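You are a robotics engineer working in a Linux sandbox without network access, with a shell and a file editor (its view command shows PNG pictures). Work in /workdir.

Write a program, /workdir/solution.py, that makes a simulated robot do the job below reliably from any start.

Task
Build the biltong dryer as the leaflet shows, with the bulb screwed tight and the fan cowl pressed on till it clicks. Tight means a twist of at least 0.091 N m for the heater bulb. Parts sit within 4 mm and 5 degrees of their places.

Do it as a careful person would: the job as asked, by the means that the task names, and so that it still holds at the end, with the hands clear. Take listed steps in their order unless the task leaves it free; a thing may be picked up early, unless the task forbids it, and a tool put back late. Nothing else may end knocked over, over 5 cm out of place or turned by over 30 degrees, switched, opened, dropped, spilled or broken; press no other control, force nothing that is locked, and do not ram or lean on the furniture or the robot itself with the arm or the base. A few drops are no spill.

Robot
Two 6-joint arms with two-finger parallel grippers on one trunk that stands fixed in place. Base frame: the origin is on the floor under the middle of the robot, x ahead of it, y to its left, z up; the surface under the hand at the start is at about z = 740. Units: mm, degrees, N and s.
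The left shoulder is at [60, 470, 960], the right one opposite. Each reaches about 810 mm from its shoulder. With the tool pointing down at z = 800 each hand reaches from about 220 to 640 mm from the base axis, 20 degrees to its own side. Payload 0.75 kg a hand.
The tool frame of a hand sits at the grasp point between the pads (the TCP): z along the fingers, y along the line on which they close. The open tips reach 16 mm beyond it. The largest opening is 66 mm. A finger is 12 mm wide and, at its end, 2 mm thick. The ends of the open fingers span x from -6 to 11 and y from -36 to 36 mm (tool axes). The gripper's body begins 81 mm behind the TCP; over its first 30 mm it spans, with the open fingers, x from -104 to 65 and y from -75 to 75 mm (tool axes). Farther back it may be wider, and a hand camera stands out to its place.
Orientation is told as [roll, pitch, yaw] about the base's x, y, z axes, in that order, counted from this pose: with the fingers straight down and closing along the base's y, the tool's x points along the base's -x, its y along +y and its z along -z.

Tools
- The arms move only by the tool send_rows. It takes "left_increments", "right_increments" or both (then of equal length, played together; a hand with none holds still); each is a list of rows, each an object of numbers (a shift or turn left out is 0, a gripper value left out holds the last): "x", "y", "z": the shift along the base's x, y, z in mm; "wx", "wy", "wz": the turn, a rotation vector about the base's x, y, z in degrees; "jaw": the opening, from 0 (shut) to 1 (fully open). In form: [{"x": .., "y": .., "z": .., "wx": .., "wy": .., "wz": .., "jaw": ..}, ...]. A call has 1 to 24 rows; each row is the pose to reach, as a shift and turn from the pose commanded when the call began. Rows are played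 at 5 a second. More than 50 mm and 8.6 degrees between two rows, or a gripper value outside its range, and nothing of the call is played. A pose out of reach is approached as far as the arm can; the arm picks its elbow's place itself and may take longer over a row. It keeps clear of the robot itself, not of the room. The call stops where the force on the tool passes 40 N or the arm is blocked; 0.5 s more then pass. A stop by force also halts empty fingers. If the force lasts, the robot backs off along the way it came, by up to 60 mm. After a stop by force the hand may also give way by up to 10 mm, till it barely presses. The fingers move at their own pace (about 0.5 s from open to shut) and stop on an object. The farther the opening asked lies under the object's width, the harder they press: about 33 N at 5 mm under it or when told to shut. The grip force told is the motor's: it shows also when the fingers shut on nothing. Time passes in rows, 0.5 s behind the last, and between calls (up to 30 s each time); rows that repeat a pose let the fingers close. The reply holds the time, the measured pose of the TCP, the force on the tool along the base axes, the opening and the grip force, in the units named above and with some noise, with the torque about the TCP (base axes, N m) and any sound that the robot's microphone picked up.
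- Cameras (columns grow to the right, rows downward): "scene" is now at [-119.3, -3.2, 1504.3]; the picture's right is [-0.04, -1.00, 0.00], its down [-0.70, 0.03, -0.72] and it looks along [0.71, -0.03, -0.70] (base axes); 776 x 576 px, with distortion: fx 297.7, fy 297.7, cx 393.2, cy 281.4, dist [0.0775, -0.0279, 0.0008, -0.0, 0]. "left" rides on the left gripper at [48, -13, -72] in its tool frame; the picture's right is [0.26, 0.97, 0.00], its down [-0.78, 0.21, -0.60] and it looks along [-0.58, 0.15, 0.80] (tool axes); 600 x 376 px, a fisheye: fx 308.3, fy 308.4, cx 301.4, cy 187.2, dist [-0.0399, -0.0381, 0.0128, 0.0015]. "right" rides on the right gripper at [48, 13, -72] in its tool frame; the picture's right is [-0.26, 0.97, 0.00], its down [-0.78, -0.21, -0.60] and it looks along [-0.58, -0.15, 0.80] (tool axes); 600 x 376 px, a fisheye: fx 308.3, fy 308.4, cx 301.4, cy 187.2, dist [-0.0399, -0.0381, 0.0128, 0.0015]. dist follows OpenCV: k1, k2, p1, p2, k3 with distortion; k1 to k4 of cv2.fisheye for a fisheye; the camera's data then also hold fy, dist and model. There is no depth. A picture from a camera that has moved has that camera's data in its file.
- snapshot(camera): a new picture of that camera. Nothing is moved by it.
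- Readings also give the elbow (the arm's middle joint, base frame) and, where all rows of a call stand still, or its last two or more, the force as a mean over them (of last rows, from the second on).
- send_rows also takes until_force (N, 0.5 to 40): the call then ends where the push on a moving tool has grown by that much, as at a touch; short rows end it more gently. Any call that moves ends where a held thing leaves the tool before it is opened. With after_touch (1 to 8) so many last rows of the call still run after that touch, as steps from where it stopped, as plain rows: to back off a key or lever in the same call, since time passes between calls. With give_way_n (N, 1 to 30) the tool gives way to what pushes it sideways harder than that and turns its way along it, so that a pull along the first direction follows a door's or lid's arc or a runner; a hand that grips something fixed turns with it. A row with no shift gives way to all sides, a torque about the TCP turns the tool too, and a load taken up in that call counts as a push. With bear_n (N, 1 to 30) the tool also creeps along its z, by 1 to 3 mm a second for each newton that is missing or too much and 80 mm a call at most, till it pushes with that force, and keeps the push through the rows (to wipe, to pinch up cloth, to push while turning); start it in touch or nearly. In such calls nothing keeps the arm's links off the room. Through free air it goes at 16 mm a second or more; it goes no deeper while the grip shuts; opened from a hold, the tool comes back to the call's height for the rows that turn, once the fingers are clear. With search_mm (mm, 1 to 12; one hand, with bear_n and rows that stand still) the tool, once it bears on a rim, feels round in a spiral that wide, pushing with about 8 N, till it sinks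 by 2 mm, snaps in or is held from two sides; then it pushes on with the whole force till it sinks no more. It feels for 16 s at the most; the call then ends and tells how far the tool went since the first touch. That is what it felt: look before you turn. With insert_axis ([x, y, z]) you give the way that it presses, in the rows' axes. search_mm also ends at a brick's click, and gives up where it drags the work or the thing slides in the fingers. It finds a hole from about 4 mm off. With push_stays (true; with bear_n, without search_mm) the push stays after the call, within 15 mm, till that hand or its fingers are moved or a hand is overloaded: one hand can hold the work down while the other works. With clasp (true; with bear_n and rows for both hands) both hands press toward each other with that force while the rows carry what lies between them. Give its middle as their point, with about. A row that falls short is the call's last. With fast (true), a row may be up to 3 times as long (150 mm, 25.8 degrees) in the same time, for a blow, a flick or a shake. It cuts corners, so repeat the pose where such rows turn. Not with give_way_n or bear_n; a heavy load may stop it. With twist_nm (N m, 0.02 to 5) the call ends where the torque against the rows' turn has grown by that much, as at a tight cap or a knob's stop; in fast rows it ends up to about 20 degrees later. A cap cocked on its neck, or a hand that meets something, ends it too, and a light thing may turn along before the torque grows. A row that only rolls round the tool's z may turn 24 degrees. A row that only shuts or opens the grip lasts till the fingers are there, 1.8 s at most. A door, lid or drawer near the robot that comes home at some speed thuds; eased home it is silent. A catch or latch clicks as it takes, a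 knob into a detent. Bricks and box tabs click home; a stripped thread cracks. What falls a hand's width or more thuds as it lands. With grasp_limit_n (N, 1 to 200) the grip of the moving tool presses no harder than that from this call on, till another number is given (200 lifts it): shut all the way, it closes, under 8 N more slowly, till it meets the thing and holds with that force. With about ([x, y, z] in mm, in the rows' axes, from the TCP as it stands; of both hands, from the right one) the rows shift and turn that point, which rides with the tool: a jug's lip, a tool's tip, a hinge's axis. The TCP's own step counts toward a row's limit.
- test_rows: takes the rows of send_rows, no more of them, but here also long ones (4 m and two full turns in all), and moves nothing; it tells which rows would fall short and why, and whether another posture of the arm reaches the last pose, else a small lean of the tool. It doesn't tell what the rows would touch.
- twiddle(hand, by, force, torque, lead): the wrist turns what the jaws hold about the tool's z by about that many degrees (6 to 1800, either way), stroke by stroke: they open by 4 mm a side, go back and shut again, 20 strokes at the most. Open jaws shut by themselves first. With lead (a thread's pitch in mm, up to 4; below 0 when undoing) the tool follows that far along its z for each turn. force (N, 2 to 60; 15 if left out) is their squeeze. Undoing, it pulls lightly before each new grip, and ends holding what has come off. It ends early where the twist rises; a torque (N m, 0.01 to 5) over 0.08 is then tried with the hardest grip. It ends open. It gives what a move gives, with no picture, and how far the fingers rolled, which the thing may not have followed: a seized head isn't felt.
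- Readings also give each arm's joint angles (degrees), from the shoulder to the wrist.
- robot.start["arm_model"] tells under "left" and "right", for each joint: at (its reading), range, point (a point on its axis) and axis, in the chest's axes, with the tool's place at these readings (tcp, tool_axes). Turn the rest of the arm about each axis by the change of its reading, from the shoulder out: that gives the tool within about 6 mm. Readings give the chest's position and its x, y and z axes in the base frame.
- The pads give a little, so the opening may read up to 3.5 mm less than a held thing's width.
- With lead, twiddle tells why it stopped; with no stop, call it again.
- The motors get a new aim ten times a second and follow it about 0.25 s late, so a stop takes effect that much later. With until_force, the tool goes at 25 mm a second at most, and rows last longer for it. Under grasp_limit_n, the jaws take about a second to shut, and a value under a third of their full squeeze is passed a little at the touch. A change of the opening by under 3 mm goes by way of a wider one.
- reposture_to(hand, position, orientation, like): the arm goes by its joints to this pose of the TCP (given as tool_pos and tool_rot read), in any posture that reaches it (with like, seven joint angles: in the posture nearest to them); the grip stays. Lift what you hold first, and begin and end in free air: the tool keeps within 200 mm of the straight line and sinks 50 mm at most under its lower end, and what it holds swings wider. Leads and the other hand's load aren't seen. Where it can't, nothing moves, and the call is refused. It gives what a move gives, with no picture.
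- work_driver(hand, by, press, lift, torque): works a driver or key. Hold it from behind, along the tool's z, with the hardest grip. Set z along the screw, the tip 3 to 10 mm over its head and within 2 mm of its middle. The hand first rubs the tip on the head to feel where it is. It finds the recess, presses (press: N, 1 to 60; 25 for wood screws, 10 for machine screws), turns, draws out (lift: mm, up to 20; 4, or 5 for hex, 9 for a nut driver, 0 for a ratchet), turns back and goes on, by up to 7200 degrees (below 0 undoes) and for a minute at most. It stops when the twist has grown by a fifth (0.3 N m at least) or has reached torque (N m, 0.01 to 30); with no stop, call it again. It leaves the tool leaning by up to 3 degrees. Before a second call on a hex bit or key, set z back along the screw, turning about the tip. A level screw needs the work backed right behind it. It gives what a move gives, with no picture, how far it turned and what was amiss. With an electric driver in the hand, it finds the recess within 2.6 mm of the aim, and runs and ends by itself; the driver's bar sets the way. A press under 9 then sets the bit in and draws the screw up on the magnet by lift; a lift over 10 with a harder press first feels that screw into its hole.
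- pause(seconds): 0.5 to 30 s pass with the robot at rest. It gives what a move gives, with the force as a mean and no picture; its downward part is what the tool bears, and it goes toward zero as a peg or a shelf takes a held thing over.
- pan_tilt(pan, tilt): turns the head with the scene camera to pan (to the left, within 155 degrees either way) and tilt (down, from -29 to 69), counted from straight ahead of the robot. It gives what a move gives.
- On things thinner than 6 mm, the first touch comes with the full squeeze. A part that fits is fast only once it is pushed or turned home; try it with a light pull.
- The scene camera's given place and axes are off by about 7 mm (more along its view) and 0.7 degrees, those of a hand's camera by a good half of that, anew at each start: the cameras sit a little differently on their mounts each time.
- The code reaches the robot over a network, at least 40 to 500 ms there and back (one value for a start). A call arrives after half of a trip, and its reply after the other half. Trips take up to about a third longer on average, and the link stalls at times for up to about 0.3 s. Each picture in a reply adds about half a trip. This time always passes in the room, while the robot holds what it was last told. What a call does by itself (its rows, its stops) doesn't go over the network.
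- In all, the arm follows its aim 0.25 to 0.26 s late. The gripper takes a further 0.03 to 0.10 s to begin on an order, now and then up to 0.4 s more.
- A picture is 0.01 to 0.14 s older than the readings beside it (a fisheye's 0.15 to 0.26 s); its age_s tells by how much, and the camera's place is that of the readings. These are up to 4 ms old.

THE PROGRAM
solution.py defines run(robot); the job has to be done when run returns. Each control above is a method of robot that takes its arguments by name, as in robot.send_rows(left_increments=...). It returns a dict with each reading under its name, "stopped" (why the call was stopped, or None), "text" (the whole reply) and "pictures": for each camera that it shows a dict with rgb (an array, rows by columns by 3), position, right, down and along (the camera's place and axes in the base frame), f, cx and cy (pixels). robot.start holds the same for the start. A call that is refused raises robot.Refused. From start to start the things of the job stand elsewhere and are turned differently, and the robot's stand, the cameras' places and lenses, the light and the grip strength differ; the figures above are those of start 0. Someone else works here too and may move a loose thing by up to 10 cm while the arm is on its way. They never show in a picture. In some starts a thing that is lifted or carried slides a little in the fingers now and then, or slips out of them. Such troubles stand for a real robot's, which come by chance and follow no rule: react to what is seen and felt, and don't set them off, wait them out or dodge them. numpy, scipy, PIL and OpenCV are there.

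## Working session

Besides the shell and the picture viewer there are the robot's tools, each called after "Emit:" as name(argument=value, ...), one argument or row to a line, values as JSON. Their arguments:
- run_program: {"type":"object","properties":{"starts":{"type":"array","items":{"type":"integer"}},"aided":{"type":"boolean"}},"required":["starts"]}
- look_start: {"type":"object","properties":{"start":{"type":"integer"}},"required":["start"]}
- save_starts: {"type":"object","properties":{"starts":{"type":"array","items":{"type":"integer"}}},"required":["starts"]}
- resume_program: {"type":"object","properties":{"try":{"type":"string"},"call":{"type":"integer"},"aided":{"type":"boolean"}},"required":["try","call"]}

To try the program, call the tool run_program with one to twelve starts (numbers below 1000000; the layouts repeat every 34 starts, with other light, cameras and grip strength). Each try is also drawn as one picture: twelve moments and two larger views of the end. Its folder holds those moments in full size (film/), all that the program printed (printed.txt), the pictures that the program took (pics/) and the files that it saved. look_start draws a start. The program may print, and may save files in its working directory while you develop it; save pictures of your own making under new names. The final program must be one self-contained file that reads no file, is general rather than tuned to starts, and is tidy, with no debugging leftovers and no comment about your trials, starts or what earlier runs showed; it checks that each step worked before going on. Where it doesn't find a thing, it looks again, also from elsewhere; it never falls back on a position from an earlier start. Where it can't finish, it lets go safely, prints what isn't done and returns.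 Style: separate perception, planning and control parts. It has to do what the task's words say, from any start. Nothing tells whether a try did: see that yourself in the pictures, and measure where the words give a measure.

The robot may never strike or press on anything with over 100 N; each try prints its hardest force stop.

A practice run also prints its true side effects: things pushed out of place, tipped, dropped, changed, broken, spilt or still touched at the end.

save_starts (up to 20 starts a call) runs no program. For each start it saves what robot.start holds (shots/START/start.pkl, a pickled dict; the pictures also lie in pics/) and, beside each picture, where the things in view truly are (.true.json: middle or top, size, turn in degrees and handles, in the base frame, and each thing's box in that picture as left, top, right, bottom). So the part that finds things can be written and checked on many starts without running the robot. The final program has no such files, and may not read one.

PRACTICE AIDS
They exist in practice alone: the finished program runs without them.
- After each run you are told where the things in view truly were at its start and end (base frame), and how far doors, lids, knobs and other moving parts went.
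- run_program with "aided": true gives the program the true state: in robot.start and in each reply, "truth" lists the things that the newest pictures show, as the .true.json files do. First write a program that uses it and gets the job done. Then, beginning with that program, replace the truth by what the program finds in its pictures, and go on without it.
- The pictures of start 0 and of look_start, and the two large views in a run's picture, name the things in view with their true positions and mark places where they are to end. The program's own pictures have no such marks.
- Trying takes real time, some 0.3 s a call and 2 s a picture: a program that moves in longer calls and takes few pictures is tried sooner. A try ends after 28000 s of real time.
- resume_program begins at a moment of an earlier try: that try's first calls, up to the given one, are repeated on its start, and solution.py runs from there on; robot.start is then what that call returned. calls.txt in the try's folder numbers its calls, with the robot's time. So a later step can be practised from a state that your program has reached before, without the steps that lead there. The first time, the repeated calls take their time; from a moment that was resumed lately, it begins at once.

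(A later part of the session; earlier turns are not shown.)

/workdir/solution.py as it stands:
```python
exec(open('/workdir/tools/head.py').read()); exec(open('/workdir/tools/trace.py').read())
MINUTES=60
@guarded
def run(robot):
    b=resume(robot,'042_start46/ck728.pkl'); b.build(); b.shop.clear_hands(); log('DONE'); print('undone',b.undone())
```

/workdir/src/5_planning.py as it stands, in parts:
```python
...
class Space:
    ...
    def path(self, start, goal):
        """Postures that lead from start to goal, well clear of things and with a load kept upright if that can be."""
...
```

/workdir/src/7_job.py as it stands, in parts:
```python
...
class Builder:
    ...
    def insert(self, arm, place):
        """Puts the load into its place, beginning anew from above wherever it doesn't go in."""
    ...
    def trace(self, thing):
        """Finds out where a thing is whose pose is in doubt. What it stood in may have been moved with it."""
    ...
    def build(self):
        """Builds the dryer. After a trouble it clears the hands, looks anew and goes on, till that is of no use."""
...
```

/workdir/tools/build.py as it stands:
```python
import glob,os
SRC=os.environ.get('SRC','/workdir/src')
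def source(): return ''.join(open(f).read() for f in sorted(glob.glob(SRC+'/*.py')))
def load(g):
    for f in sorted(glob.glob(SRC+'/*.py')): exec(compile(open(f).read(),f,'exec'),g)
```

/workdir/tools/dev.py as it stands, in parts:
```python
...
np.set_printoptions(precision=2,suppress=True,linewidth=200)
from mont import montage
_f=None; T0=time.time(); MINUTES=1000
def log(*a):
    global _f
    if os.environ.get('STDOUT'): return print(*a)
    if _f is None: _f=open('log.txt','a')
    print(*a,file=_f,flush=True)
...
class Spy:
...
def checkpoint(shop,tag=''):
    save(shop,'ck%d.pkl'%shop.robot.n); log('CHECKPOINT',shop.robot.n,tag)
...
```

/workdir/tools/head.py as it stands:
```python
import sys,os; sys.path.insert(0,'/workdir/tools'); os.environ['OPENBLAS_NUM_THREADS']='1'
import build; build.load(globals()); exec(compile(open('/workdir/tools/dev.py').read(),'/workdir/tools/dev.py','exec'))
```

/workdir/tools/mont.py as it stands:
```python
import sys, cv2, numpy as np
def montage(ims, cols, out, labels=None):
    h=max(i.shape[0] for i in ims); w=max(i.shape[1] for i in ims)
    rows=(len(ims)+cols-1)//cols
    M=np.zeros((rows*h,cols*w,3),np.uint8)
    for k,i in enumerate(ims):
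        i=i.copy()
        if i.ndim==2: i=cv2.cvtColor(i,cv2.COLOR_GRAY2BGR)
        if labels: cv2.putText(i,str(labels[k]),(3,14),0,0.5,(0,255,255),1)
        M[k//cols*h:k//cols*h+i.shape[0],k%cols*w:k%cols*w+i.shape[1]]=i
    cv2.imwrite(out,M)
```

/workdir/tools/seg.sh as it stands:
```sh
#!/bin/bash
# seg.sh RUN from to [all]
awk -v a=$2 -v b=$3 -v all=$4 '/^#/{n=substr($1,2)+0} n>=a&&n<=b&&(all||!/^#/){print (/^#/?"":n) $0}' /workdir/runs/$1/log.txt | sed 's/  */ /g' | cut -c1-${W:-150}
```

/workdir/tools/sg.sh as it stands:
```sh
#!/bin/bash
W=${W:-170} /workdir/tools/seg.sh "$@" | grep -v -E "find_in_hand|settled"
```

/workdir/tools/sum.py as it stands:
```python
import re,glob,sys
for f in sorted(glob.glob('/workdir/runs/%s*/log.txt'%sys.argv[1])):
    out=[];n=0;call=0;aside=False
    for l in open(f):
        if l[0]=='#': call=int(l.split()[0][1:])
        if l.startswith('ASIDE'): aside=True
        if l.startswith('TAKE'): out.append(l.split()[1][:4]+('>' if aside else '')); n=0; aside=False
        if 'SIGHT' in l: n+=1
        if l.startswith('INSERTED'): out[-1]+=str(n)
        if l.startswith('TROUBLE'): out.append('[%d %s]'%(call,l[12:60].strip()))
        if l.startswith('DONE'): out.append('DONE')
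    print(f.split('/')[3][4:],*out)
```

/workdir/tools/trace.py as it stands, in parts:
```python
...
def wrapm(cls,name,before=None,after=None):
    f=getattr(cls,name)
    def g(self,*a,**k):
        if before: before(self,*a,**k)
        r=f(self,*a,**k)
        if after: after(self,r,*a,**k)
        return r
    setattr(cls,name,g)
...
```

```bash
cd /workdir; grep -n "\.note" src/*; cat > tools/mk.py <<'EOF'
import sys; sys.path.insert(0,'/workdir/tools')
import build
s=build.source()
if sys.argv[1]=='traced':
    s+='\n\n'+open('/workdir/tools/dev.py').read().replace('from mont import montage\n','')+open('/workdir/tools/trace.py').read()
    s+='''
MINUTES=%s
_run=run
wrapm(Workshop,'survey',None,lambda s,r:checkpoint(s,'survey'))
@guarded
def run(robot):
    _run(Spy(robot)); log('DONE')
'''%(sys.argv[2] if len(sys.argv)>2 else 100)
open('/workdir/solution.py','w').write(s)
EOF
python tools/mk.py traced 100; cd /tmp/w && mkdir -p t1 && cd t1 && python -c "
import importlib.util,time
t=time.time()
s=importlib.util.spec_from_file_location('solution','/workdir/solution.py'); m=importlib.util.module_from_spec(s); s.loader.exec_module(m); print(m.run, time.time()-t)"; head -40 /workdir/solution.py; df -h /workdir | tail -1; du -sh /workdir/runs
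```

```text
src/4_finding.py:132:            thing.note = (score, quality)
<function guarded.<locals>.run at 0x7f82fa356b60> 1.0040092468261719
"""Builds the biltong dryer with two soft arms and three cameras.

The file has six parts: geometry, the kit, perception, planning, control and the job.
Lengths are in mm and angles in degrees; a pose is a 4 x 4 matrix in the robot's base frame.
"""
import collections
import contextlib
import itertools

import cv2
import numpy as np
from numpy.linalg import inv, norm
from scipy.optimize import least_squares, linear_sum_assignment
from scipy.sparse import csr_matrix
from scipy.sparse.csgraph import dijkstra
from scipy.spatial import ConvexHull
from scipy.spatial.transform import Rotation

# ======================================================================================
# Geometry
# ======================================================================================

X, Y, Z = range(3)
HANDS = ("left", "right")
SIDE = {"left": 1, "right": -1}
SHOULDER = {hand: np.array([60.0, 470.0 * SIDE[hand], 960.0]) for hand in HANDS}
UPPER_ARM, FOREARM, HAND_LENGTH, ELBOW_KINK = 305.86, 300.0, 199.76, 11.23
JOINT_LOW = np.array([-175.0, -104.0, 2.0, -175.0, -105.0, -175.0])
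JOINT_HIGH = np.array([175.0, 70.0, 178.0, 175.0, 126.0, 175.0])
FINGERS_DOWN = np.diag([-1.0, 1.0, -1.0, 1.0])
TABLE_Z = 740.0


def move(x=0.0, y=0.0, z=0.0):
    """A pure shift; arrays give a stack of poses."""
    position = np.stack(np.broadcast_arrays(x, y, z), -1)
    pose = np.tile(np.eye(4), position.shape[:-1] + (1, 1))
    pose[..., :3, 3] = position
    return pose

/dev/vda        252G   21G   61G  26% /
18G	/workdir/runs
```

Emit:
run_program(
  starts=[76,79,58,59,60,97,64,65,66,67,114,85],
  aided=true,
)

```text
start 76: the program ran to its end; ended at 2111 s after 939 calls; force stops 0; side effects: none; picture: runs/045_start76/film.png
truly, at the start (base frame, mm): dryer base middle [566.0, 123.0, 765.0], turned 3.0 degrees; corner post middle [563.0, -135.0, 845.0], turned -102.0 degrees; corner post middle [550.0, -194.0, 845.0], turned -102.0 degrees; corner post middle [538.0, -253.0, 845.0], turned -102.0 degrees; corner post middle [525.0, -311.0, 845.0], turned -102.0 degrees; notched pane middle [579.0, 353.0, 837.0], turned -76.0 degrees; mesh panel middle [502.0, 333.0, 837.0], turned -76.0 degrees; notched pane middle [618.0, 363.0, 837.0], turned -76.0 degrees; mesh panel middle [540.0, 343.0, 837.0], turned -76.0 degrees; hanging rod middle [330.0, 178.0, 745.0], turned -61.0 degrees; hanging rod middle [335.0, -164.0, 745.0], turned 98.0 degrees; hanging rod middle [579.0, -22.0, 745.0], turned 153.0 degrees; bulb shield middle [345.0, -370.0, 773.0], turned 65.0 degrees; drip dish middle [386.0, 14.0, 749.0], turned 117.0 degrees; drip dish middle [286.0, -186.0, 749.0], turned -7.0 degrees; dryer lid middle [366.0, 422.0, 754.0], turned -91.0 degrees
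truly, at the end (base frame, mm): dryer base middle [353.0, 59.0, 765.0], turned -1.0 degrees; corner post middle [442.0, 2.0, 843.0], turned -91.0 degrees; corner post middle [264.0, 116.0, 843.0], turned -91.0 degrees; corner post middle [262.0, 6.0, 843.0], turned -91.0 degrees; corner post middle [444.0, 112.0, 843.0], turned -91.0 degrees; notched pane middle [354.0, 114.0, 855.0], turned -1.0 degrees; mesh panel middle [263.0, 61.0, 855.0], turned -91.0 degrees; notched pane middle [352.0, 4.0, 855.0], turned -1.0 degrees; mesh panel middle [443.0, 58.0, 855.0], turned -91.0 degrees; bulb shield middle [354.0, 59.0, 805.0], turned 64.0 degrees; drip dish middle [407.0, 58.0, 777.0], turned 178.0 degrees; drip dish middle [298.0, 60.0, 777.0], turned -1.0 degrees; dryer lid middle [353.0, 58.0, 943.0], turned 179.0 degrees; dryer fan middle [353.0, 59.0, 958.0], turned -92.0 degrees; fan cowl middle [353.0, 58.0, 962.0], turned -91.0 degrees; panel stand middle [560.0, 348.0, 762.0], turned -76.0 degrees
Trouble: the base slipped out of the fingers
Trouble: the shield isn't where it was
The dryer is built.

start 79: the program ran to its end; ended at 2482 s after 1088 calls; force stops 0; side effects: none; picture: runs/045_start79/film.png
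truly, at the start (base frame, mm): dryer base middle [439.0, 161.0, 765.0], turned -91.0 degrees; corner post middle [529.0, -38.0, 845.0], turned -91.0 degrees; corner post middle [528.0, -98.0, 845.0], turned -91.0 degrees; corner post middle [527.0, -158.0, 845.0], turned -91.0 degrees; corner post middle [526.0, -218.0, 845.0], turned -91.0 degrees; notched pane middle [640.0, 386.0, 837.0], turned -77.0 degrees; mesh panel middle [562.0, 368.0, 837.0], turned -77.0 degrees; notched pane middle [679.0, 395.0, 837.0], turned -77.0 degrees; mesh panel middle [601.0, 377.0, 837.0], turned -77.0 degrees; hanging rod middle [591.0, 58.0, 745.0], turned -138.0 degrees; hanging rod middle [335.0, -158.0, 745.0], turned 88.0 degrees; hanging rod middle [643.0, -195.0, 745.0], turned 84.0 degrees; bulb shield middle [303.0, -309.0, 773.0], turned -87.0 degrees; drip dish middle [277.0, 47.0, 749.0], turned -95.0 degrees; drip dish middle [254.0, -183.0, 749.0], turned 15.0 degrees; dryer lid middle [335.0, 438.0, 754.0], turned -85.0 degrees
truly, at the end (base frame, mm): dryer base middle [354.0, 130.0, 765.0], turned 4.0 degrees; corner post middle [269.0, 69.0, 843.0], turned -86.0 degrees; corner post middle [259.0, 178.0, 843.0], turned -85.0 degrees; notched pane middle [358.0, 75.0, 855.0], turned 4.0 degrees; mesh panel middle [264.0, 123.0, 855.0], turned -85.0 degrees; notched pane middle [350.0, 185.0, 855.0], turned 4.0 degrees; bulb shield middle [355.0, 132.0, 805.0], turned -82.0 degrees; drip dish middle [408.0, 135.0, 777.0], turned 5.0 degrees; drip dish middle [302.0, 127.0, 777.0], turned -176.0 degrees; dryer lid middle [354.0, 130.0, 944.0], turned -175.0 degrees; dryer fan middle [353.0, 130.0, 959.0], turned -85.0 degrees; fan cowl middle [354.0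, 130.0, 962.0], turned -175.0 degrees
Trouble: the base doesn't get to where it is slid
Trouble: the dish doesn't sit in its place
The dryer is built.

start 58: the program ran to its end; ended at 2401 s after 993 calls; force stops 0; side effects: none; picture: runs/045_start58/film.png
truly, at the start (base frame, mm): dryer base middle [631.0, 170.0, 765.0], turned -168.0 degrees; corner post middle [523.0, -44.0, 845.0], turned -89.0 degrees; corner post middle [525.0, -104.0, 845.0], turned -89.0 degrees; corner post middle [526.0, -164.0, 845.0], turned -89.0 degrees; corner post middle [528.0, -224.0, 845.0], turned -89.0 degrees; notched pane middle [525.0, 390.0, 837.0], turned -90.0 degrees; mesh panel middle [445.0, 390.0, 837.0], turned -90.0 degrees; notched pane middle [565.0, 390.0, 837.0], turned -90.0 degrees; mesh panel middle [485.0, 390.0, 837.0], turned -90.0 degrees; hanging rod middle [243.0, -28.0, 745.0], turned -88.0 degrees; hanging rod middle [636.0, -212.0, 745.0], turned -110.0 degrees; hanging rod middle [581.0, -369.0, 745.0], turned 141.0 degrees; bulb shield middle [346.0, -304.0, 773.0], turned -134.0 degrees; drip dish middle [295.0, -80.0, 749.0], turned 0.0 degrees; drip dish middle [272.0, -196.0, 749.0], turned 6.0 degrees; dryer lid middle [302.0, 346.0, 754.0], turned 91.0 degrees
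truly, at the end (base frame, mm): dryer base middle [368.0, 118.0, 765.0], turned -173.0 degrees; corner post middle [287.0, 51.0, 843.0], turned -82.0 degrees; corner post middle [272.0, 161.0, 843.0], turned -82.0 degrees; notched pane middle [376.0, 63.0, 855.0], turned -172.0 degrees; mesh panel middle [280.0, 106.0, 855.0], turned -82.0 degrees; notched pane middle [362.0, 172.0, 855.0], turned -172.0 degrees; bulb shield middle [369.0, 119.0, 805.0], turned -143.0 degrees; drip dish middle [422.0, 126.0, 777.0], turned 7.0 degrees; drip dish middle [315.0, 112.0, 777.0], turned -172.0 degrees; dryer lid middle [370.0, 117.0, 943.0], turned 8.0 degrees; dryer fan middle [370.0, 118.0, 958.0], turned -173.0 degrees; fan cowl middle [370.0, 117.0, 962.0], turned -83.0 degrees; panel stand middle [505.0, 390.0, 762.0], turned -90.0 degrees
Trouble: the base slipped out of the fingers
Trouble: the base slipped out of the fingers
Trouble: the fan doesn't sit in its place
The dryer is built.

start 59: the program ran to its end; ended at 1777 s after 793 calls; force stops 0; side effects: none; picture: runs/045_start59/film.png
truly, at the start (base frame, mm): dryer base middle [399.0, 130.0, 765.0], turned -87.0 degrees; corner post middle [485.0, -50.0, 845.0], turned -90.0 degrees; corner post middle [485.0, -110.0, 845.0], turned -90.0 degrees; corner post middle [485.0, -170.0, 845.0], turned -90.0 degrees; corner post middle [485.0, -230.0, 845.0], turned -90.0 degrees; notched pane middle [528.0, 437.0, 837.0], turned -114.0 degrees; mesh panel middle [455.0, 469.0, 837.0], turned -114.0 degrees; notched pane middle [565.0, 420.0, 837.0], turned -114.0 degrees; mesh panel middle [492.0, 453.0, 837.0], turned -114.0 degrees; hanging rod middle [584.0, -179.0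, 745.0], turned -63.0 degrees; hanging rod middle [538.0, 117.0, 745.0], turned 110.0 degrees; hanging rod middle [209.0, -15.0, 745.0], turned -97.0 degrees; bulb shield middle [391.0, -332.0, 773.0], turned -137.0 degrees; drip dish middle [240.0, 257.0, 749.0], turned -113.0 degrees; drip dish middle [223.0, -145.0, 749.0], turned 90.0 degrees; dryer lid middle [269.0, 443.0, 754.0], turned -82.0 degrees
truly, at the end (base frame, mm): dryer base middle [392.0, 135.0, 765.0], turned -83.0 degrees; corner post middle [458.0, 52.0, 843.0], turned -83.0 degrees; corner post middle [348.0, 38.0, 843.0], turned -83.0 degrees; corner post middle [326.0, 217.0, 843.0], turned -83.0 degrees; mesh panel middle [382.0, 224.0, 855.0], turned -173.0 degrees; notched pane middle [337.0, 128.0, 855.0], turned -83.0 degrees; mesh panel middle [404.0, 45.0, 855.0], turned -173.0 degrees; bulb shield middle [392.0, 136.0, 805.0], turned -130.0 degrees; drip dish middle [386.0, 189.0, 777.0], turned -83.0 degrees; drip dish middle [399.0, 81.0, 777.0], turned -83.0 degrees; dryer lid middle [393.0, 133.0, 944.0], turned 97.0 degrees; dryer fan middle [393.0, 134.0, 959.0], turned -84.0 degrees; fan cowl middle [393.0, 133.0, 962.0], turned -83.0 degrees; panel stand middle [510.0, 445.0, 762.0], turned -114.0 degrees
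The dryer is built.

start 60: the program ran to its end; ended at 1978 s after 903 calls; force stops 0; side effects: none; picture: runs/045_start60/film.png
truly, at the start (base frame, mm): dryer base middle [452.0, 48.0, 765.0], turned -87.0 degrees; corner post middle [516.0, -133.0, 845.0], turned -90.0 degrees; corner post middle [517.0, -193.0, 845.0], turned -90.0 degrees; corner post middle [517.0, -253.0, 845.0], turned -90.0 degrees; corner post middle [517.0, -313.0, 845.0], turned -90.0 degrees; notched pane middle [658.0, 303.0, 837.0], turned -128.0 degrees; mesh panel middle [595.0, 353.0, 837.0], turned -128.0 degrees; notched pane middle [690.0, 279.0, 837.0], turned -128.0 degrees; mesh panel middle [627.0, 328.0, 837.0], turned -128.0 degrees; hanging rod middle [581.0, -414.0, 745.0], turned 149.0 degrees; hanging rod middle [312.0, -227.0, 745.0], turned 75.0 degrees; hanging rod middle [438.0, -425.0, 745.0], turned -50.0 degrees; bulb shield middle [628.0, -284.0, 773.0], turned 82.0 degrees; drip dish middle [282.0, -26.0, 749.0], turned 174.0 degrees; drip dish middle [274.0, -498.0, 749.0], turned 123.0 degrees; dryer lid middle [329.0, 347.0, 754.0], turned -93.0 degrees
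truly, at the end (base frame, mm): dryer base middle [351.0, 52.0, 765.0], turned -93.0 degrees; corner post middle [292.0, -35.0, 843.0], turned -93.0 degrees; corner post middle [402.0, -40.0, 843.0], turned -93.0 degrees; corner post middle [301.0, 145.0, 843.0], turned -93.0 degrees; notched pane middle [296.0, 56.0, 855.0], turned 87.0 degrees; mesh panel middle [356.0, 142.0, 855.0], turned 178.0 degrees; mesh panel middle [348.0, -38.0, 855.0], turned 177.0 degrees; bulb shield middle [352.0, 52.0, 805.0], turned 126.0 degrees; drip dish middle [353.0, 107.0, 777.0], turned -92.0 degrees; drip dish middle [348.0, -2.0, 777.0], turned 87.0 degrees; dryer lid middle [351.0, 53.0, 943.0], turned -93.0 degrees; dryer fan middle [351.0, 53.0, 958.0], turned -94.0 degrees; fan cowl middle [351.0, 53.0, 962.0], turned -93.0 degrees; rod rest middle [393.0, -202.0, 753.0], turned -92.0 degrees; post stand middle [517.0, -223.0, 757.0], turned -90.0 degrees
Trouble: the base slipped out of the fingers
Trouble: the shield slipped out of the fingers
The dryer is built.

start 97: the program ran to its end; ended at 1940 s after 835 calls; force stops 0; side effects: none; picture: runs/045_start97/film.png
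truly, at the start (base frame, mm): dryer base middle [560.0, 215.0, 765.0], turned 0.0 degrees; corner post middle [540.0, -65.0, 845.0], turned -90.0 degrees; corner post middle [540.0, -125.0, 845.0], turned -90.0 degrees; corner post middle [540.0, -185.0, 845.0], turned -90.0 degrees; corner post middle [540.0, -245.0, 845.0], turned -90.0 degrees; notched pane middle [490.0, 465.0, 837.0], turned -106.0 degrees; mesh panel middle [413.0, 487.0, 837.0], turned -106.0 degrees; notched pane middle [529.0, 454.0, 837.0], turned -106.0 degrees; mesh panel middle [452.0, 476.0, 837.0], turned -106.0 degrees; hanging rod middle [327.0, -312.0, 745.0], turned 81.0 degrees; hanging rod middle [540.0, 33.0, 745.0], turned 22.0 degrees; hanging rod middle [276.0, 74.0, 745.0], turned 100.0 degrees; bulb shield middle [426.0, -345.0, 773.0], turned -167.0 degrees; drip dish middle [369.0, 141.0, 749.0], turned 170.0 degrees; drip dish middle [225.0, -157.0, 749.0], turned 64.0 degrees; dryer lid middle [272.0, 428.0, 754.0], turned -95.0 degrees
truly, at the end (base frame, mm): dryer base middle [348.0, 121.0, 765.0], turned 5.0 degrees; corner post middle [432.0, 183.0, 843.0], turned -85.0 degrees; corner post middle [442.0, 74.0, 843.0], turned -85.0 degrees; corner post middle [263.0, 58.0, 843.0], turned -85.0 degrees; corner post middle [253.0, 168.0, 843.0], turned -85.0 degrees; notched pane middle [343.0, 176.0, 855.0], turned -175.0 degrees; mesh panel middle [258.0, 113.0, 855.0], turned -85.0 degrees; notched pane middle [353.0, 66.0, 855.0], turned -175.0 degrees; mesh panel middle [437.0, 130.0, 855.0], turned -85.0 degrees; bulb shield middle [348.0, 122.0, 805.0], turned -146.0 degrees; drip dish middle [402.0, 126.0, 777.0], turned -175.0 degrees; drip dish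 middle [294.0, 116.0, 777.0], turned 5.0 degrees; dryer lid middle [349.0, 121.0, 943.0], turned -175.0 degrees; dryer fan middle [348.0, 121.0, 958.0], turned 5.0 degrees; fan cowl middle [349.0, 121.0, 962.0], turned -85.0 degrees; panel stand middle [471.0, 470.0, 762.0], turned -106.0 degrees
Trouble: the notched pane doesn't sit in its place
The dryer is built.

start 64: the program ran to its end; ended at 2050 s after 896 calls; force stops 5, the hardest at 40 N; side effects: none; picture: runs/045_start64/film.png
truly, at the start (base frame, mm): dryer base middle [423.0, 178.0, 765.0], turned -93.0 degrees; corner post middle [524.0, -52.0, 845.0], turned -84.0 degrees; corner post middle [529.0, -112.0, 845.0], turned -84.0 degrees; corner post middle [535.0, -171.0, 845.0], turned -84.0 degrees; corner post middle [541.0, -231.0, 845.0], turned -84.0 degrees; notched pane middle [568.0, 448.0, 837.0], turned -74.0 degrees; mesh panel middle [491.0, 426.0, 837.0], turned -74.0 degrees; notched pane middle [607.0, 458.0, 837.0], turned -74.0 degrees; mesh panel middle [530.0, 437.0, 837.0], turned -74.0 degrees; hanging rod middle [364.0, -278.0, 745.0], turned 169.0 degrees; hanging rod middle [371.0, -70.0, 755.0], turned -3.0 degrees; hanging rod middle [656.0, 112.0, 745.0], turned 117.0 degrees; bulb shield middle [533.0, -322.0, 773.0], turned -3.0 degrees; drip dish middle [292.0, -8.0, 749.0], turned -13.0 degrees; drip dish middle [391.0, -368.0, 749.0], turned 175.0 degrees; dryer lid middle [308.0, 447.0, 754.0], turned -97.0 degrees
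truly, at the end (base frame, mm): dryer base middle [371.0, 132.0, 765.0], turned -93.0 degrees; corner post middle [422.0, 39.0, 843.0], turned -93.0 degrees; corner post middle [321.0, 225.0, 843.0], turned -93.0 degrees; corner post middle [312.0, 45.0, 843.0], turned 177.0 degrees; notched pane middle [317.0, 134.0, 855.0], turned -93.0 degrees; mesh panel middle [367.0, 42.0, 855.0], turned 177.0 degrees; mesh panel middle [375.0, 222.0, 855.0], turned 177.0 degrees; bulb shield middle [372.0, 133.0, 805.0], turned 11.0 degrees; drip dish middle [374.0, 187.0, 777.0], turned -93.0 degrees; drip dish middle [370.0, 78.0, 777.0], turned 87.0 degrees; dryer lid middle [372.0, 131.0, 944.0], turned -93.0 degrees; dryer fan middle [371.0, 131.0, 959.0], turned 88.0 degrees; fan cowl middle [372.0, 131.0, 962.0], turned 87.0 degrees; panel stand middle [549.0, 442.0, 762.0], turned -74.0 degrees
Trouble: the right arm met something
Trouble: the notched pane doesn't sit in its place
Trouble: the notched pane isn't where it was
The dryer is built.

start 65: the program ran to its end; ended at 2106 s after 885 calls; force stops 0; side effects: none; picture: runs/045_start65/film.png
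truly, at the start (base frame, mm): dryer base middle [509.0, 149.0, 765.0], turned 80.0 degrees; corner post middle [562.0, -83.0, 845.0], turned -100.0 degrees; corner post middle [552.0, -142.0, 845.0], turned -100.0 degrees; corner post middle [542.0, -202.0, 845.0], turned -100.0 degrees; corner post middle [532.0, -261.0, 845.0], turned -100.0 degrees; notched pane middle [560.0, 389.0, 837.0], turned -122.0 degrees; mesh panel middle [492.0, 431.0, 837.0], turned -122.0 degrees; notched pane middle [594.0, 368.0, 837.0], turned -122.0 degrees; mesh panel middle [526.0, 410.0, 837.0], turned -122.0 degrees; hanging rod middle [371.0, -98.0, 762.0], turned -101.0 degrees; hanging rod middle [277.0, -70.0, 761.0], turned 94.0 degrees; hanging rod middle [533.0, -341.0, 745.0], turned 172.0 degrees; bulb shield middle [390.0, -433.0, 773.0], turned -164.0 degrees; drip dish middle [283.0, -97.0, 749.0], turned 10.0 degrees; drip dish middle [285.0, -200.0, 749.0], turned 0.0 degrees; dryer lid middle [305.0, 346.0, 754.0], turned -94.0 degrees
truly, at the end (base frame, mm): dryer base middle [343.0, 84.0, 765.0], turned 0.0 degrees; corner post middle [253.0, 29.0, 843.0], turned -90.0 degrees; corner post middle [253.0, 139.0, 843.0], turned -90.0 degrees; corner post middle [433.0, 29.0, 843.0], turned -90.0 degrees; corner post middle [433.0, 139.0, 843.0], turned -90.0 degrees; notched pane middle [343.0, 139.0, 855.0], turned 180.0 degrees; mesh panel middle [432.0, 84.0, 855.0], turned -90.0 degrees; notched pane middle [343.0, 29.0, 855.0], turned -180.0 degrees; mesh panel middle [253.0, 84.0, 855.0], turned -90.0 degrees; bulb shield middle [342.0, 84.0, 805.0], turned -147.0 degrees; drip dish middle [396.0, 84.0, 777.0], turned 0.0 degrees; drip dish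 middle [289.0, 84.0, 777.0], turned 0.0 degrees; dryer lid middle [342.0, 83.0, 943.0], turned 180.0 degrees; dryer fan middle [341.0, 83.0, 958.0], turned 90.0 degrees; fan cowl middle [342.0, 83.0, 962.0], turned 90.0 degrees; panel stand middle [543.0, 400.0, 762.0], turned -122.0 degrees
Trouble: the rod slipped out of the fingers
The dryer is built.

start 66: the program ran to its end; ended at 1785 s after 828 calls; force stops 0; side effects: none; picture: runs/045_start66/film.png
truly, at the start (base frame, mm): dryer base middle [541.0, 129.0, 765.0], turned 16.0 degrees; corner post middle [568.0, -55.0, 845.0], turned -103.0 degrees; corner post middle [555.0, -114.0, 845.0], turned -103.0 degrees; corner post middle [541.0, -172.0, 845.0], turned -103.0 degrees; corner post middle [527.0, -231.0, 845.0], turned -103.0 degrees; notched pane middle [544.0, 413.0, 837.0], turned -93.0 degrees; mesh panel middle [464.0, 418.0, 837.0], turned -93.0 degrees; notched pane middle [584.0, 411.0, 837.0], turned -93.0 degrees; mesh panel middle [504.0, 416.0, 837.0], turned -93.0 degrees; hanging rod middle [304.0, -105.0, 751.0], turned -178.0 degrees; hanging rod middle [351.0, 84.0, 745.0], turned -93.0 degrees; hanging rod middle [396.0, -367.0, 745.0], turned 63.0 degrees; bulb shield middle [622.0, -339.0, 773.0], turned -63.0 degrees; drip dish middle [279.0, -177.0, 749.0], turned 47.0 degrees; drip dish middle [286.0, -419.0, 749.0], turned 7.0 degrees; dryer lid middle [316.0, 395.0, 754.0], turned -100.0 degrees
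truly, at the end (base frame, mm): dryer base middle [359.0, 74.0, 765.0], turned -1.0 degrees; corner post middle [450.0, 127.0, 843.0], turned -91.0 degrees; corner post middle [448.0, 17.0, 843.0], turned -91.0 degrees; corner post middle [271.0, 131.0, 843.0], turned -91.0 degrees; corner post middle [268.0, 21.0, 843.0], turned -91.0 degrees; notched pane middle [359.0, 19.0, 855.0], turned 179.0 degrees; mesh panel middle [270.0, 76.0, 855.0], turned -91.0 degrees; notched pane middle [361.0, 129.0, 855.0], turned 179.0 degrees; mesh panel middle [449.0, 72.0, 855.0], turned -91.0 degrees; bulb shield middle [361.0, 75.0, 805.0], turned -34.0 degrees; drip dish middle [305.0, 76.0, 777.0], turned -1.0 degrees; drip dish middle [414.0, 74.0, 777.0], turned -1.0 degrees; dryer lid middle [358.0, 73.0, 943.0], turned 179.0 degrees; dryer fan middle [358.0, 72.0, 958.0], turned -2.0 degrees; fan cowl middle [358.0, 73.0, 962.0], turned 88.0 degrees; panel stand middle [524.0, 414.0, 762.0], turned -93.0 degrees
The dryer is built.

start 67: the program ran to its end; ended at 1836 s after 846 calls; force stops 0; side effects: none; picture: runs/045_start67/film.png
truly, at the start (base frame, mm): dryer base middle [431.0, 109.0, 765.0], turned -91.0 degrees; corner post middle [520.0, -65.0, 845.0], turned -84.0 degrees; corner post middle [526.0, -124.0, 845.0], turned -84.0 degrees; corner post middle [532.0, -184.0, 845.0], turned -84.0 degrees; corner post middle [538.0, -244.0, 845.0], turned -84.0 degrees; notched pane middle [535.0, 357.0, 837.0], turned -87.0 degrees; mesh panel middle [455.0, 353.0, 837.0], turned -87.0 degrees; notched pane middle [575.0, 359.0, 837.0], turned -87.0 degrees; mesh panel middle [495.0, 355.0, 837.0], turned -87.0 degrees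; hanging rod middle [339.0, -155.0, 760.0], turned 32.0 degrees; hanging rod middle [637.0, -212.0, 745.0], turned -117.0 degrees; hanging rod middle [587.0, 71.0, 745.0], turned -146.0 degrees; bulb shield middle [314.0, -394.0, 773.0], turned 81.0 degrees; drip dish middle [276.0, -42.0, 749.0], turned -41.0 degrees; drip dish middle [285.0, -200.0, 749.0], turned 0.0 degrees; dryer lid middle [316.0, 407.0, 754.0], turned -88.0 degrees
truly, at the end (base frame, mm): dryer base middle [426.0, 113.0, 765.0], turned -88.0 degrees; corner post middle [374.0, 21.0, 843.0], turned -88.0 degrees; corner post middle [368.0, 200.0, 843.0], turned -88.0 degrees; notched pane middle [371.0, 111.0, 855.0], turned -88.0 degrees; mesh panel middle [430.0, 23.0, 855.0], turned -178.0 degrees; mesh panel middle [423.0, 203.0, 855.0], turned -178.0 degrees; bulb shield middle [427.0, 113.0, 805.0], turned -171.0 degrees; drip dish middle [424.0, 166.0, 777.0], turned -88.0 degrees; drip dish middle [428.0, 59.0, 777.0], turned 92.0 degrees; dryer lid middle [426.0, 111.0, 943.0], turned -88.0 degrees; dryer fan middle [426.0, 112.0, 958.0], turned -88.0 degrees; fan cowl middle [426.0, 111.0, 962.0], turned -88.0 degrees; panel stand middle [515.0, 356.0, 762.0], turned -87.0 degrees; rod rest middle [405.0, -153.0, 753.0], turned -90.0 degrees
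Trouble: the rod isn't where it was
Trouble: the fan doesn't sit in its place
The dryer is built.

start 114: the program ran to its end; ended at 2173 s after 973 calls; force stops 0; side effects: none; picture: runs/045_start114/film.png
truly, at the start (base frame, mm): dryer base middle [484.0, -27.0, 765.0], turned -93.0 degrees; corner post middle [575.0, -238.0, 845.0], turned -92.0 degrees; corner post middle [572.0, -298.0, 845.0], turned -92.0 degrees; corner post middle [570.0, -358.0, 845.0], turned -92.0 degrees; corner post middle [568.0, -418.0, 845.0], turned -92.0 degrees; notched pane middle [622.0, 230.0, 837.0], turned -64.0 degrees; mesh panel middle [550.0, 194.0, 837.0], turned -64.0 degrees; notched pane middle [658.0, 247.0, 837.0], turned -64.0 degrees; mesh panel middle [586.0, 212.0, 837.0], turned -64.0 degrees; hanging rod middle [608.0, -80.0, 745.0], turned 77.0 degrees; hanging rod middle [691.0, -145.0, 745.0], turned -67.0 degrees; hanging rod middle [339.0, -141.0, 745.0], turned 100.0 degrees; bulb shield middle [486.0, -500.0, 773.0], turned -172.0 degrees; drip dish middle [323.0, -39.0, 749.0], turned -128.0 degrees; drip dish middle [337.0, -322.0, 749.0], turned 6.0 degrees; dryer lid middle [363.0, 247.0, 754.0], turned -90.0 degrees
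truly, at the end (base frame, mm): dryer base middle [338.0, 75.0, 765.0], turned -86.0 degrees; corner post middle [399.0, -11.0, 843.0], turned -87.0 degrees; corner post middle [289.0, -18.0, 843.0], turned 3.0 degrees; corner post middle [278.0, 161.0, 843.0], turned -86.0 degrees; notched pane middle [284.0, 72.0, 855.0], turned -86.0 degrees; mesh panel middle [333.0, 164.0, 855.0], turned 3.0 degrees; mesh panel middle [344.0, -15.0, 855.0], turned 4.0 degrees; bulb shield middle [337.0, 75.0, 805.0], turned -139.0 degrees; drip dish middle [334.0, 129.0, 777.0], turned -86.0 degrees; drip dish middle [342.0, 22.0, 777.0], turned 93.0 degrees; dryer lid middle [337.0, 75.0, 944.0], turned 94.0 degrees; dryer fan middle [337.0, 76.0, 959.0], turned 4.0 degrees; fan cowl middle [337.0, 75.0, 962.0], turned 4.0 degrees; rod rest middle [455.0, -253.0, 753.0], turned -90.0 degrees; post stand middle [571.0, -328.0, 757.0], turned -92.0 degrees
Trouble: the base isn't where it was
Trouble: the post slipped out of the fingers
Trouble: the post isn't where it was
The dryer is built.

start 85: the program ran to its end; ended at 3138 s after 1562 calls; force stops 0; side effects: none; picture: runs/045_start85/film.png
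truly, at the start (base frame, mm): dryer base middle [366.0, 118.0, 765.0], turned 85.0 degrees; corner post middle [543.0, -68.0, 845.0], turned -92.0 degrees; corner post middle [541.0, -128.0, 845.0], turned -92.0 degrees; corner post middle [539.0, -188.0, 845.0], turned -92.0 degrees; corner post middle [537.0, -248.0, 845.0], turned -92.0 degrees; notched pane middle [486.0, 472.0, 837.0], turned -103.0 degrees; mesh panel middle [409.0, 491.0, 837.0], turned -103.0 degrees; notched pane middle [525.0, 463.0, 837.0], turned -103.0 degrees; mesh panel middle [447.0, 482.0, 837.0], turned -103.0 degrees; hanging rod middle [412.0, -312.0, 745.0], turned -9.0 degrees; hanging rod middle [281.0, -249.0, 745.0], turned 98.0 degrees; hanging rod middle [608.0, 161.0, 745.0], turned -158.0 degrees; bulb shield middle [517.0, 49.0, 773.0], turned -107.0 degrees; drip dish middle [210.0, -78.0, 749.0], turned 21.0 degrees; drip dish middle [260.0, -386.0, 749.0], turned -149.0 degrees; dryer lid middle [266.0, 424.0, 754.0], turned -89.0 degrees
truly, at the end (base frame, mm): dryer base middle [359.0, 122.0, 765.0], turned 89.0 degrees; corner post middle [302.0, 33.0, 843.0], turned -91.0 degrees; corner post middle [306.0, 214.0, 843.0], turned -91.0 degrees; corner post middle [412.0, 31.0, 843.0], turned -91.0 degrees; mesh panel middle [361.0, 212.0, 855.0], turned 179.0 degrees; notched pane middle [304.0, 123.0, 855.0], turned -91.0 degrees; mesh panel middle [357.0, 32.0, 855.0], turned 179.0 degrees; bulb shield middle [360.0, 122.0, 805.0], turned -140.0 degrees; drip dish middle [361.0, 175.0, 777.0], turned 88.0 degrees; drip dish middle [358.0, 67.0, 777.0], turned 88.0 degrees; dryer lid middle [360.0, 122.0, 944.0], turned 89.0 degrees; dryer fan middle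 [360.0, 121.0, 959.0], turned -1.0 degrees; fan cowl middle [350.0, 664.0, 755.0], turned -81.0 degrees; panel stand middle [467.0, 477.0, 762.0], turned -103.0 degrees
Trouble: the post slipped out of the fingers
Trouble: the fingers missed the fan
Trouble: the fingers missed the fan
Trouble: the fingers missed the fan
Trouble: the fingers missed the cowl
Trouble: the cowl doesn't go in
Trouble: the cowl isn't where it was
Trouble: the fingers missed the cowl
Trouble: the fingers missed the cowl
Trouble: the fingers missed the cowl
Trouble: the fingers missed the cowl
Trouble: the fingers missed the cowl
Stopped, as the fingers missed the cowl. Not done: 1 x cowl, the cowl's click
```

```bash
cd /workdir; python tools/sum.py 045
```

```text
start114 cowl> dish> base base base [101 base isn't where it was] lid> rod> base base post> [191 post slipped out of the fingers] [211 left hand has no place to look from] [211 left hand has no place to look from] [211 left hand has no place to look from] [211 left hand has no place to look from] bulb2 dish3 dish3 shie2 post [429 post isn't where it was] post3 post3 post3 post3 mesh3 mesh3 notc3 notc3 rod3 rod3 rod3 lid3 fan4 cowl3 DONE
start58 cowl> bulb> base [82 base slipped out of the fingers] base [108 base slipped out of the fingers] base bulb2 dish3 dish3 shie2 post3 post3 post3 post3 mesh3 mesh3 notc3 notc3 rod3 rod3 rod3 lid3 fan9 [891 fan doesn't sit in its place] fan4 cowl3 DONE
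start59 bulb2 dish3 dish3 shie2 post3 post3 post3 post3 mesh3 mesh3 notc3 notc3 rod3 rod3 rod6 lid3 fan [684 right arm doesn't reach]12 cowl3 DONE
start60 cowl> dish> base [86 base slipped out of the fingers] base base post> bulb2 dish3 dish6 shie [353 shield slipped out of the fingers] shie2 post3 post3 post3 post3 mesh3 mesh3 notc3 notc3 rod3 rod3 rod6 lid3 fan4 cowl3 DONE
start64 dish> base bulb2 dish3 dish3 shie2 post [329 right arm met something] [334 right arm met something] [339 right arm met something] [341 right arm met something] [343 right arm met something] post4 post3 post3 post3 mesh3 mesh3 notc3 [598 notched pane doesn't sit in its place] notc [619 notched pane isn't where it was] notc3 rod3 rod3 rod3 lid3 fan4 cowl3 DONE
start65 cowl> base base base base base bulb2 dish3 rod> [281 rod slipped out of the fingers] rod> dish3 shie2 post3 post3 post3 post3 mesh3 mesh3 notc3 notc3 rod3 rod6 rod3 lid3 fan4 cowl3 DONE
start66 cowl> rod> base base base bulb2 dish3 dish3 shie2 post3 post3 post3 post3 mesh3 mesh3 notc3 notc3 rod3 rod6 rod3 lid3 fan4 cowl3 DONE
start67 bulb2 dish3 rod> dish3 shie2 rod> post3 post3 post3 post3 mesh3 mesh8 notc3 notc3 rod [553 rod isn't where it was] rod3 rod3 rod3 lid3 fan4 [766 fan doesn't sit in its place] fan4 cowl3 DONE
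start76 cowl> dish> rod> base [109 base slipped out of the fingers] base bulb2 dish6 dish3 shie [362 shield isn't where it was] shie2 rod> post3 post3 post3 post3 mesh3 mesh5 notc3 notc3 rod3 rod3 rod3 lid3 fan4 cowl3 DONE
start79 cowl> dish> base base base base base base base base base base base base [231 base doesn't get to where it is slid] base base bulb2 dish3 dish3 [441 dish doesn't sit in its place] dish3 shie2 post3 post3 post3 post3 mesh3 mesh3 notc3 notc3 rod3 rod3 post rod> rod3 lid3 fan9 cowl3 DONE
start85 bulb2 dish3 dish3 shie2 post [257 post slipped out of the fingers] [277 left hand has no place to look from] [277 left hand has no place to look from] [277 left hand has no place to look from] post3 post3 post3 post3 mesh3 mesh3 notc3 notc3 rod3 rod3 rod3 lid3 fan [709 fingers missed the fan] fan [739 fingers missed the fan] fan [772 fingers missed the fan] fan> fan4 cowl [854 fingers missed the cowl] cowl [1051 cowl doesn't go in] [1233 cowl doesn't go in] [1415 cowl doesn't go in] [1434 cowl didn't stay where it was put] cowl [1438 cowl isn't where it was] cowl [1460 fingers missed the cowl] cowl [1485 fingers missed the cowl] cowl [1511 fingers missed the cowl] cowl [1534 fingers missed the cowl] cowl [1559 fingers missed the cowl] [1559 fingers missed the cowl] DONE
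start97 cowl> dish> rod> base base bulb2 dish3 dish3 shie2 post3 post3 post3 post3 mesh3 mesh3 notc3 notc3 [594 notched pane doesn't sit in its place] rod3 rod3 rod3 lid3 fan4 cowl3 DONE
```

View /workdir/runs/045_start85/film.png

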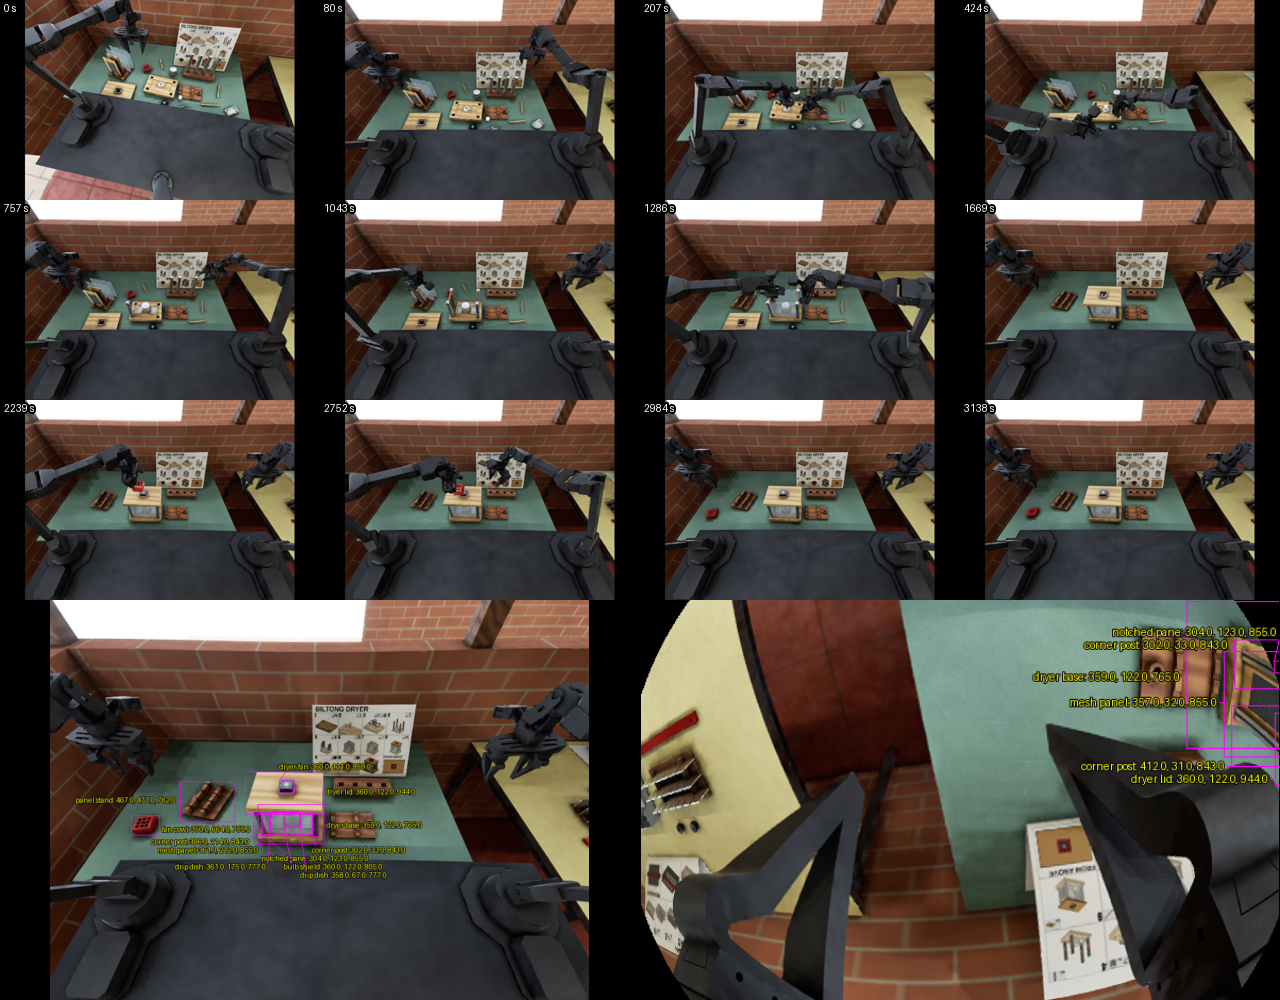

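```bash
cd /workdir; W=170 tools/sg.sh 045_start85 698 712 all; echo ...; W=170 tools/sg.sh 045_start85 845 925
```

```text
#698 snapshot cpu0.0 {'camera': 'left'}
698 refine fan:0.83(150) (0.1 0.1 0.5 -0.4 -0.5 1.9)
#699 send l 11 cpu0.1 t1568.0 [225.3, 67.9, 787.3] F [1.3, -3.1, 5.7] gap 52.3 ["left hand out of reach, approached as far as the arm can: row 4 (row 4: the arm would mee
#700 send l 3 cpu0.0 t1568.9 [225.1, 68.0, 787.1] F [1.4, -2.1, 5.0] gap 52.3 ["left hand out of reach, approached as far as the arm can: row 1 (row 1: the arm would meet
#701 send l 3 cpu0.0 t1569.7 [225.0, 68.1, 786.9] F [0.3, -1.7, 5.4] gap 52.3 ["left hand out of reach, approached as far as the arm can: row 1 (row 1: the arm would meet
#702 send l 3 cpu0.0 t1570.6 [224.6, 68.3, 786.9] F [0.0, -0.3, 4.9] gap 52.3 ["left hand out of reach, approached as far as the arm can: row 1 (row 1: the arm would meet
#703 send l 3 cpu0.0 t1571.4 [224.6, 68.4, 786.7] F [0.2, -0.9, 5.7] gap 52.3 ["left hand out of reach, approached as far as the arm can: row 1 (row 1: the arm would meet
#704 send l 3 cpu0.0 t1572.2 [224.5, 68.5, 786.6] F [0.5, -0.4, 4.4] gap 52.3 ["left hand out of reach, approached as far as the arm can: row 1 (row 1: the arm would meet
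#705 send l 3 cpu0.0 t1573.1 [224.4, 68.6, 786.4] F [0.1, 0.9, 5.3] gap 52.3 ["left hand out of reach, approached as far as the arm can: row 1 (row 1: the arm would meet 
#706 send l 3 cpu0.0 t1574.0 [224.5, 68.2, 786.2] F [0.1, 0.0, 5.0] gap 52.3 ["left hand out of reach, approached as far as the arm can: row 1 (row 1: the arm would meet 
#707 send l 3 cpu0.0 t1574.8 [224.5, 68.3, 786.1] F [-0.1, -0.8, 4.4] gap 52.3 ["left hand out of reach, approached as far as the arm can: row 1 (row 1: the arm would mee
#708 send l 2 cpu0.0 t1576.6 [224.8, 69.1, 785.1] F [0.6, -2.3, 3.9] gap 0.0 
#709 send l 2 cpu0.0 t1577.9 [224.4, 69.1, 784.8] F [-2.6, 5.9, 3.7] gap 52.6 
709TROUBLE the fingers missed the fan
#710 send l 2 cpu0.0 t1578.9 [221.6, 75.5, 784.8] F [3.2, -7.5, -8.1] gap 52.6 
#711 send l 2 cpu0.0 t1580.2 [221.7, 75.7, 785.0] F [5.7, -9.7, -5.4] gap 60.7 
#712 send l 10 cpu0.0 t1582.8 [219.5, 78.5, 822.5] F [3.0, -7.2, 0.1] gap 60.7 
...
854TROUBLE the fingers missed the cowl
866REFOUND cowl [552.4 277.5 752.3] yaw 21.9 lean 0.6 [0.92 0.98]
866CHECK cowl [ 162.6 -188.3 -208.5 -0.4 0.1 23.4]
866TAKE cowl [552.4 277.5 752.3] yaw 21.9 lean 0.6 [0.92 0.98] left tilt 14 roll 0
869 refine cowl:0.96(109) (-0.8 -0.5 1.5 0 0.1 0.2)
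885 relate cowl:0.86(107)/0.54(141) lid:0.91(53)/0.78(117) (-0.5 -0.1 -0.1 -0.2 0.4 -0.1) (0.7 -0.4 -3.4 -1.2 -0.1 -1.3)
885 SIGHT [18.4 9.4 68.4 -0.5 -1.5 -0.1]
896 relate cowl:0.91(107)/0.73(142) lid:0.95(69)/0.85(119) (-0.5 -0.7 -0.7 -0.3 0.3 -0.2) (0.1 0 0.1 -0.9 -0.2 -0.5)
896 SIGHT [ 14.8 10.5 62.1 -13.2 -13.5 0.2]
```

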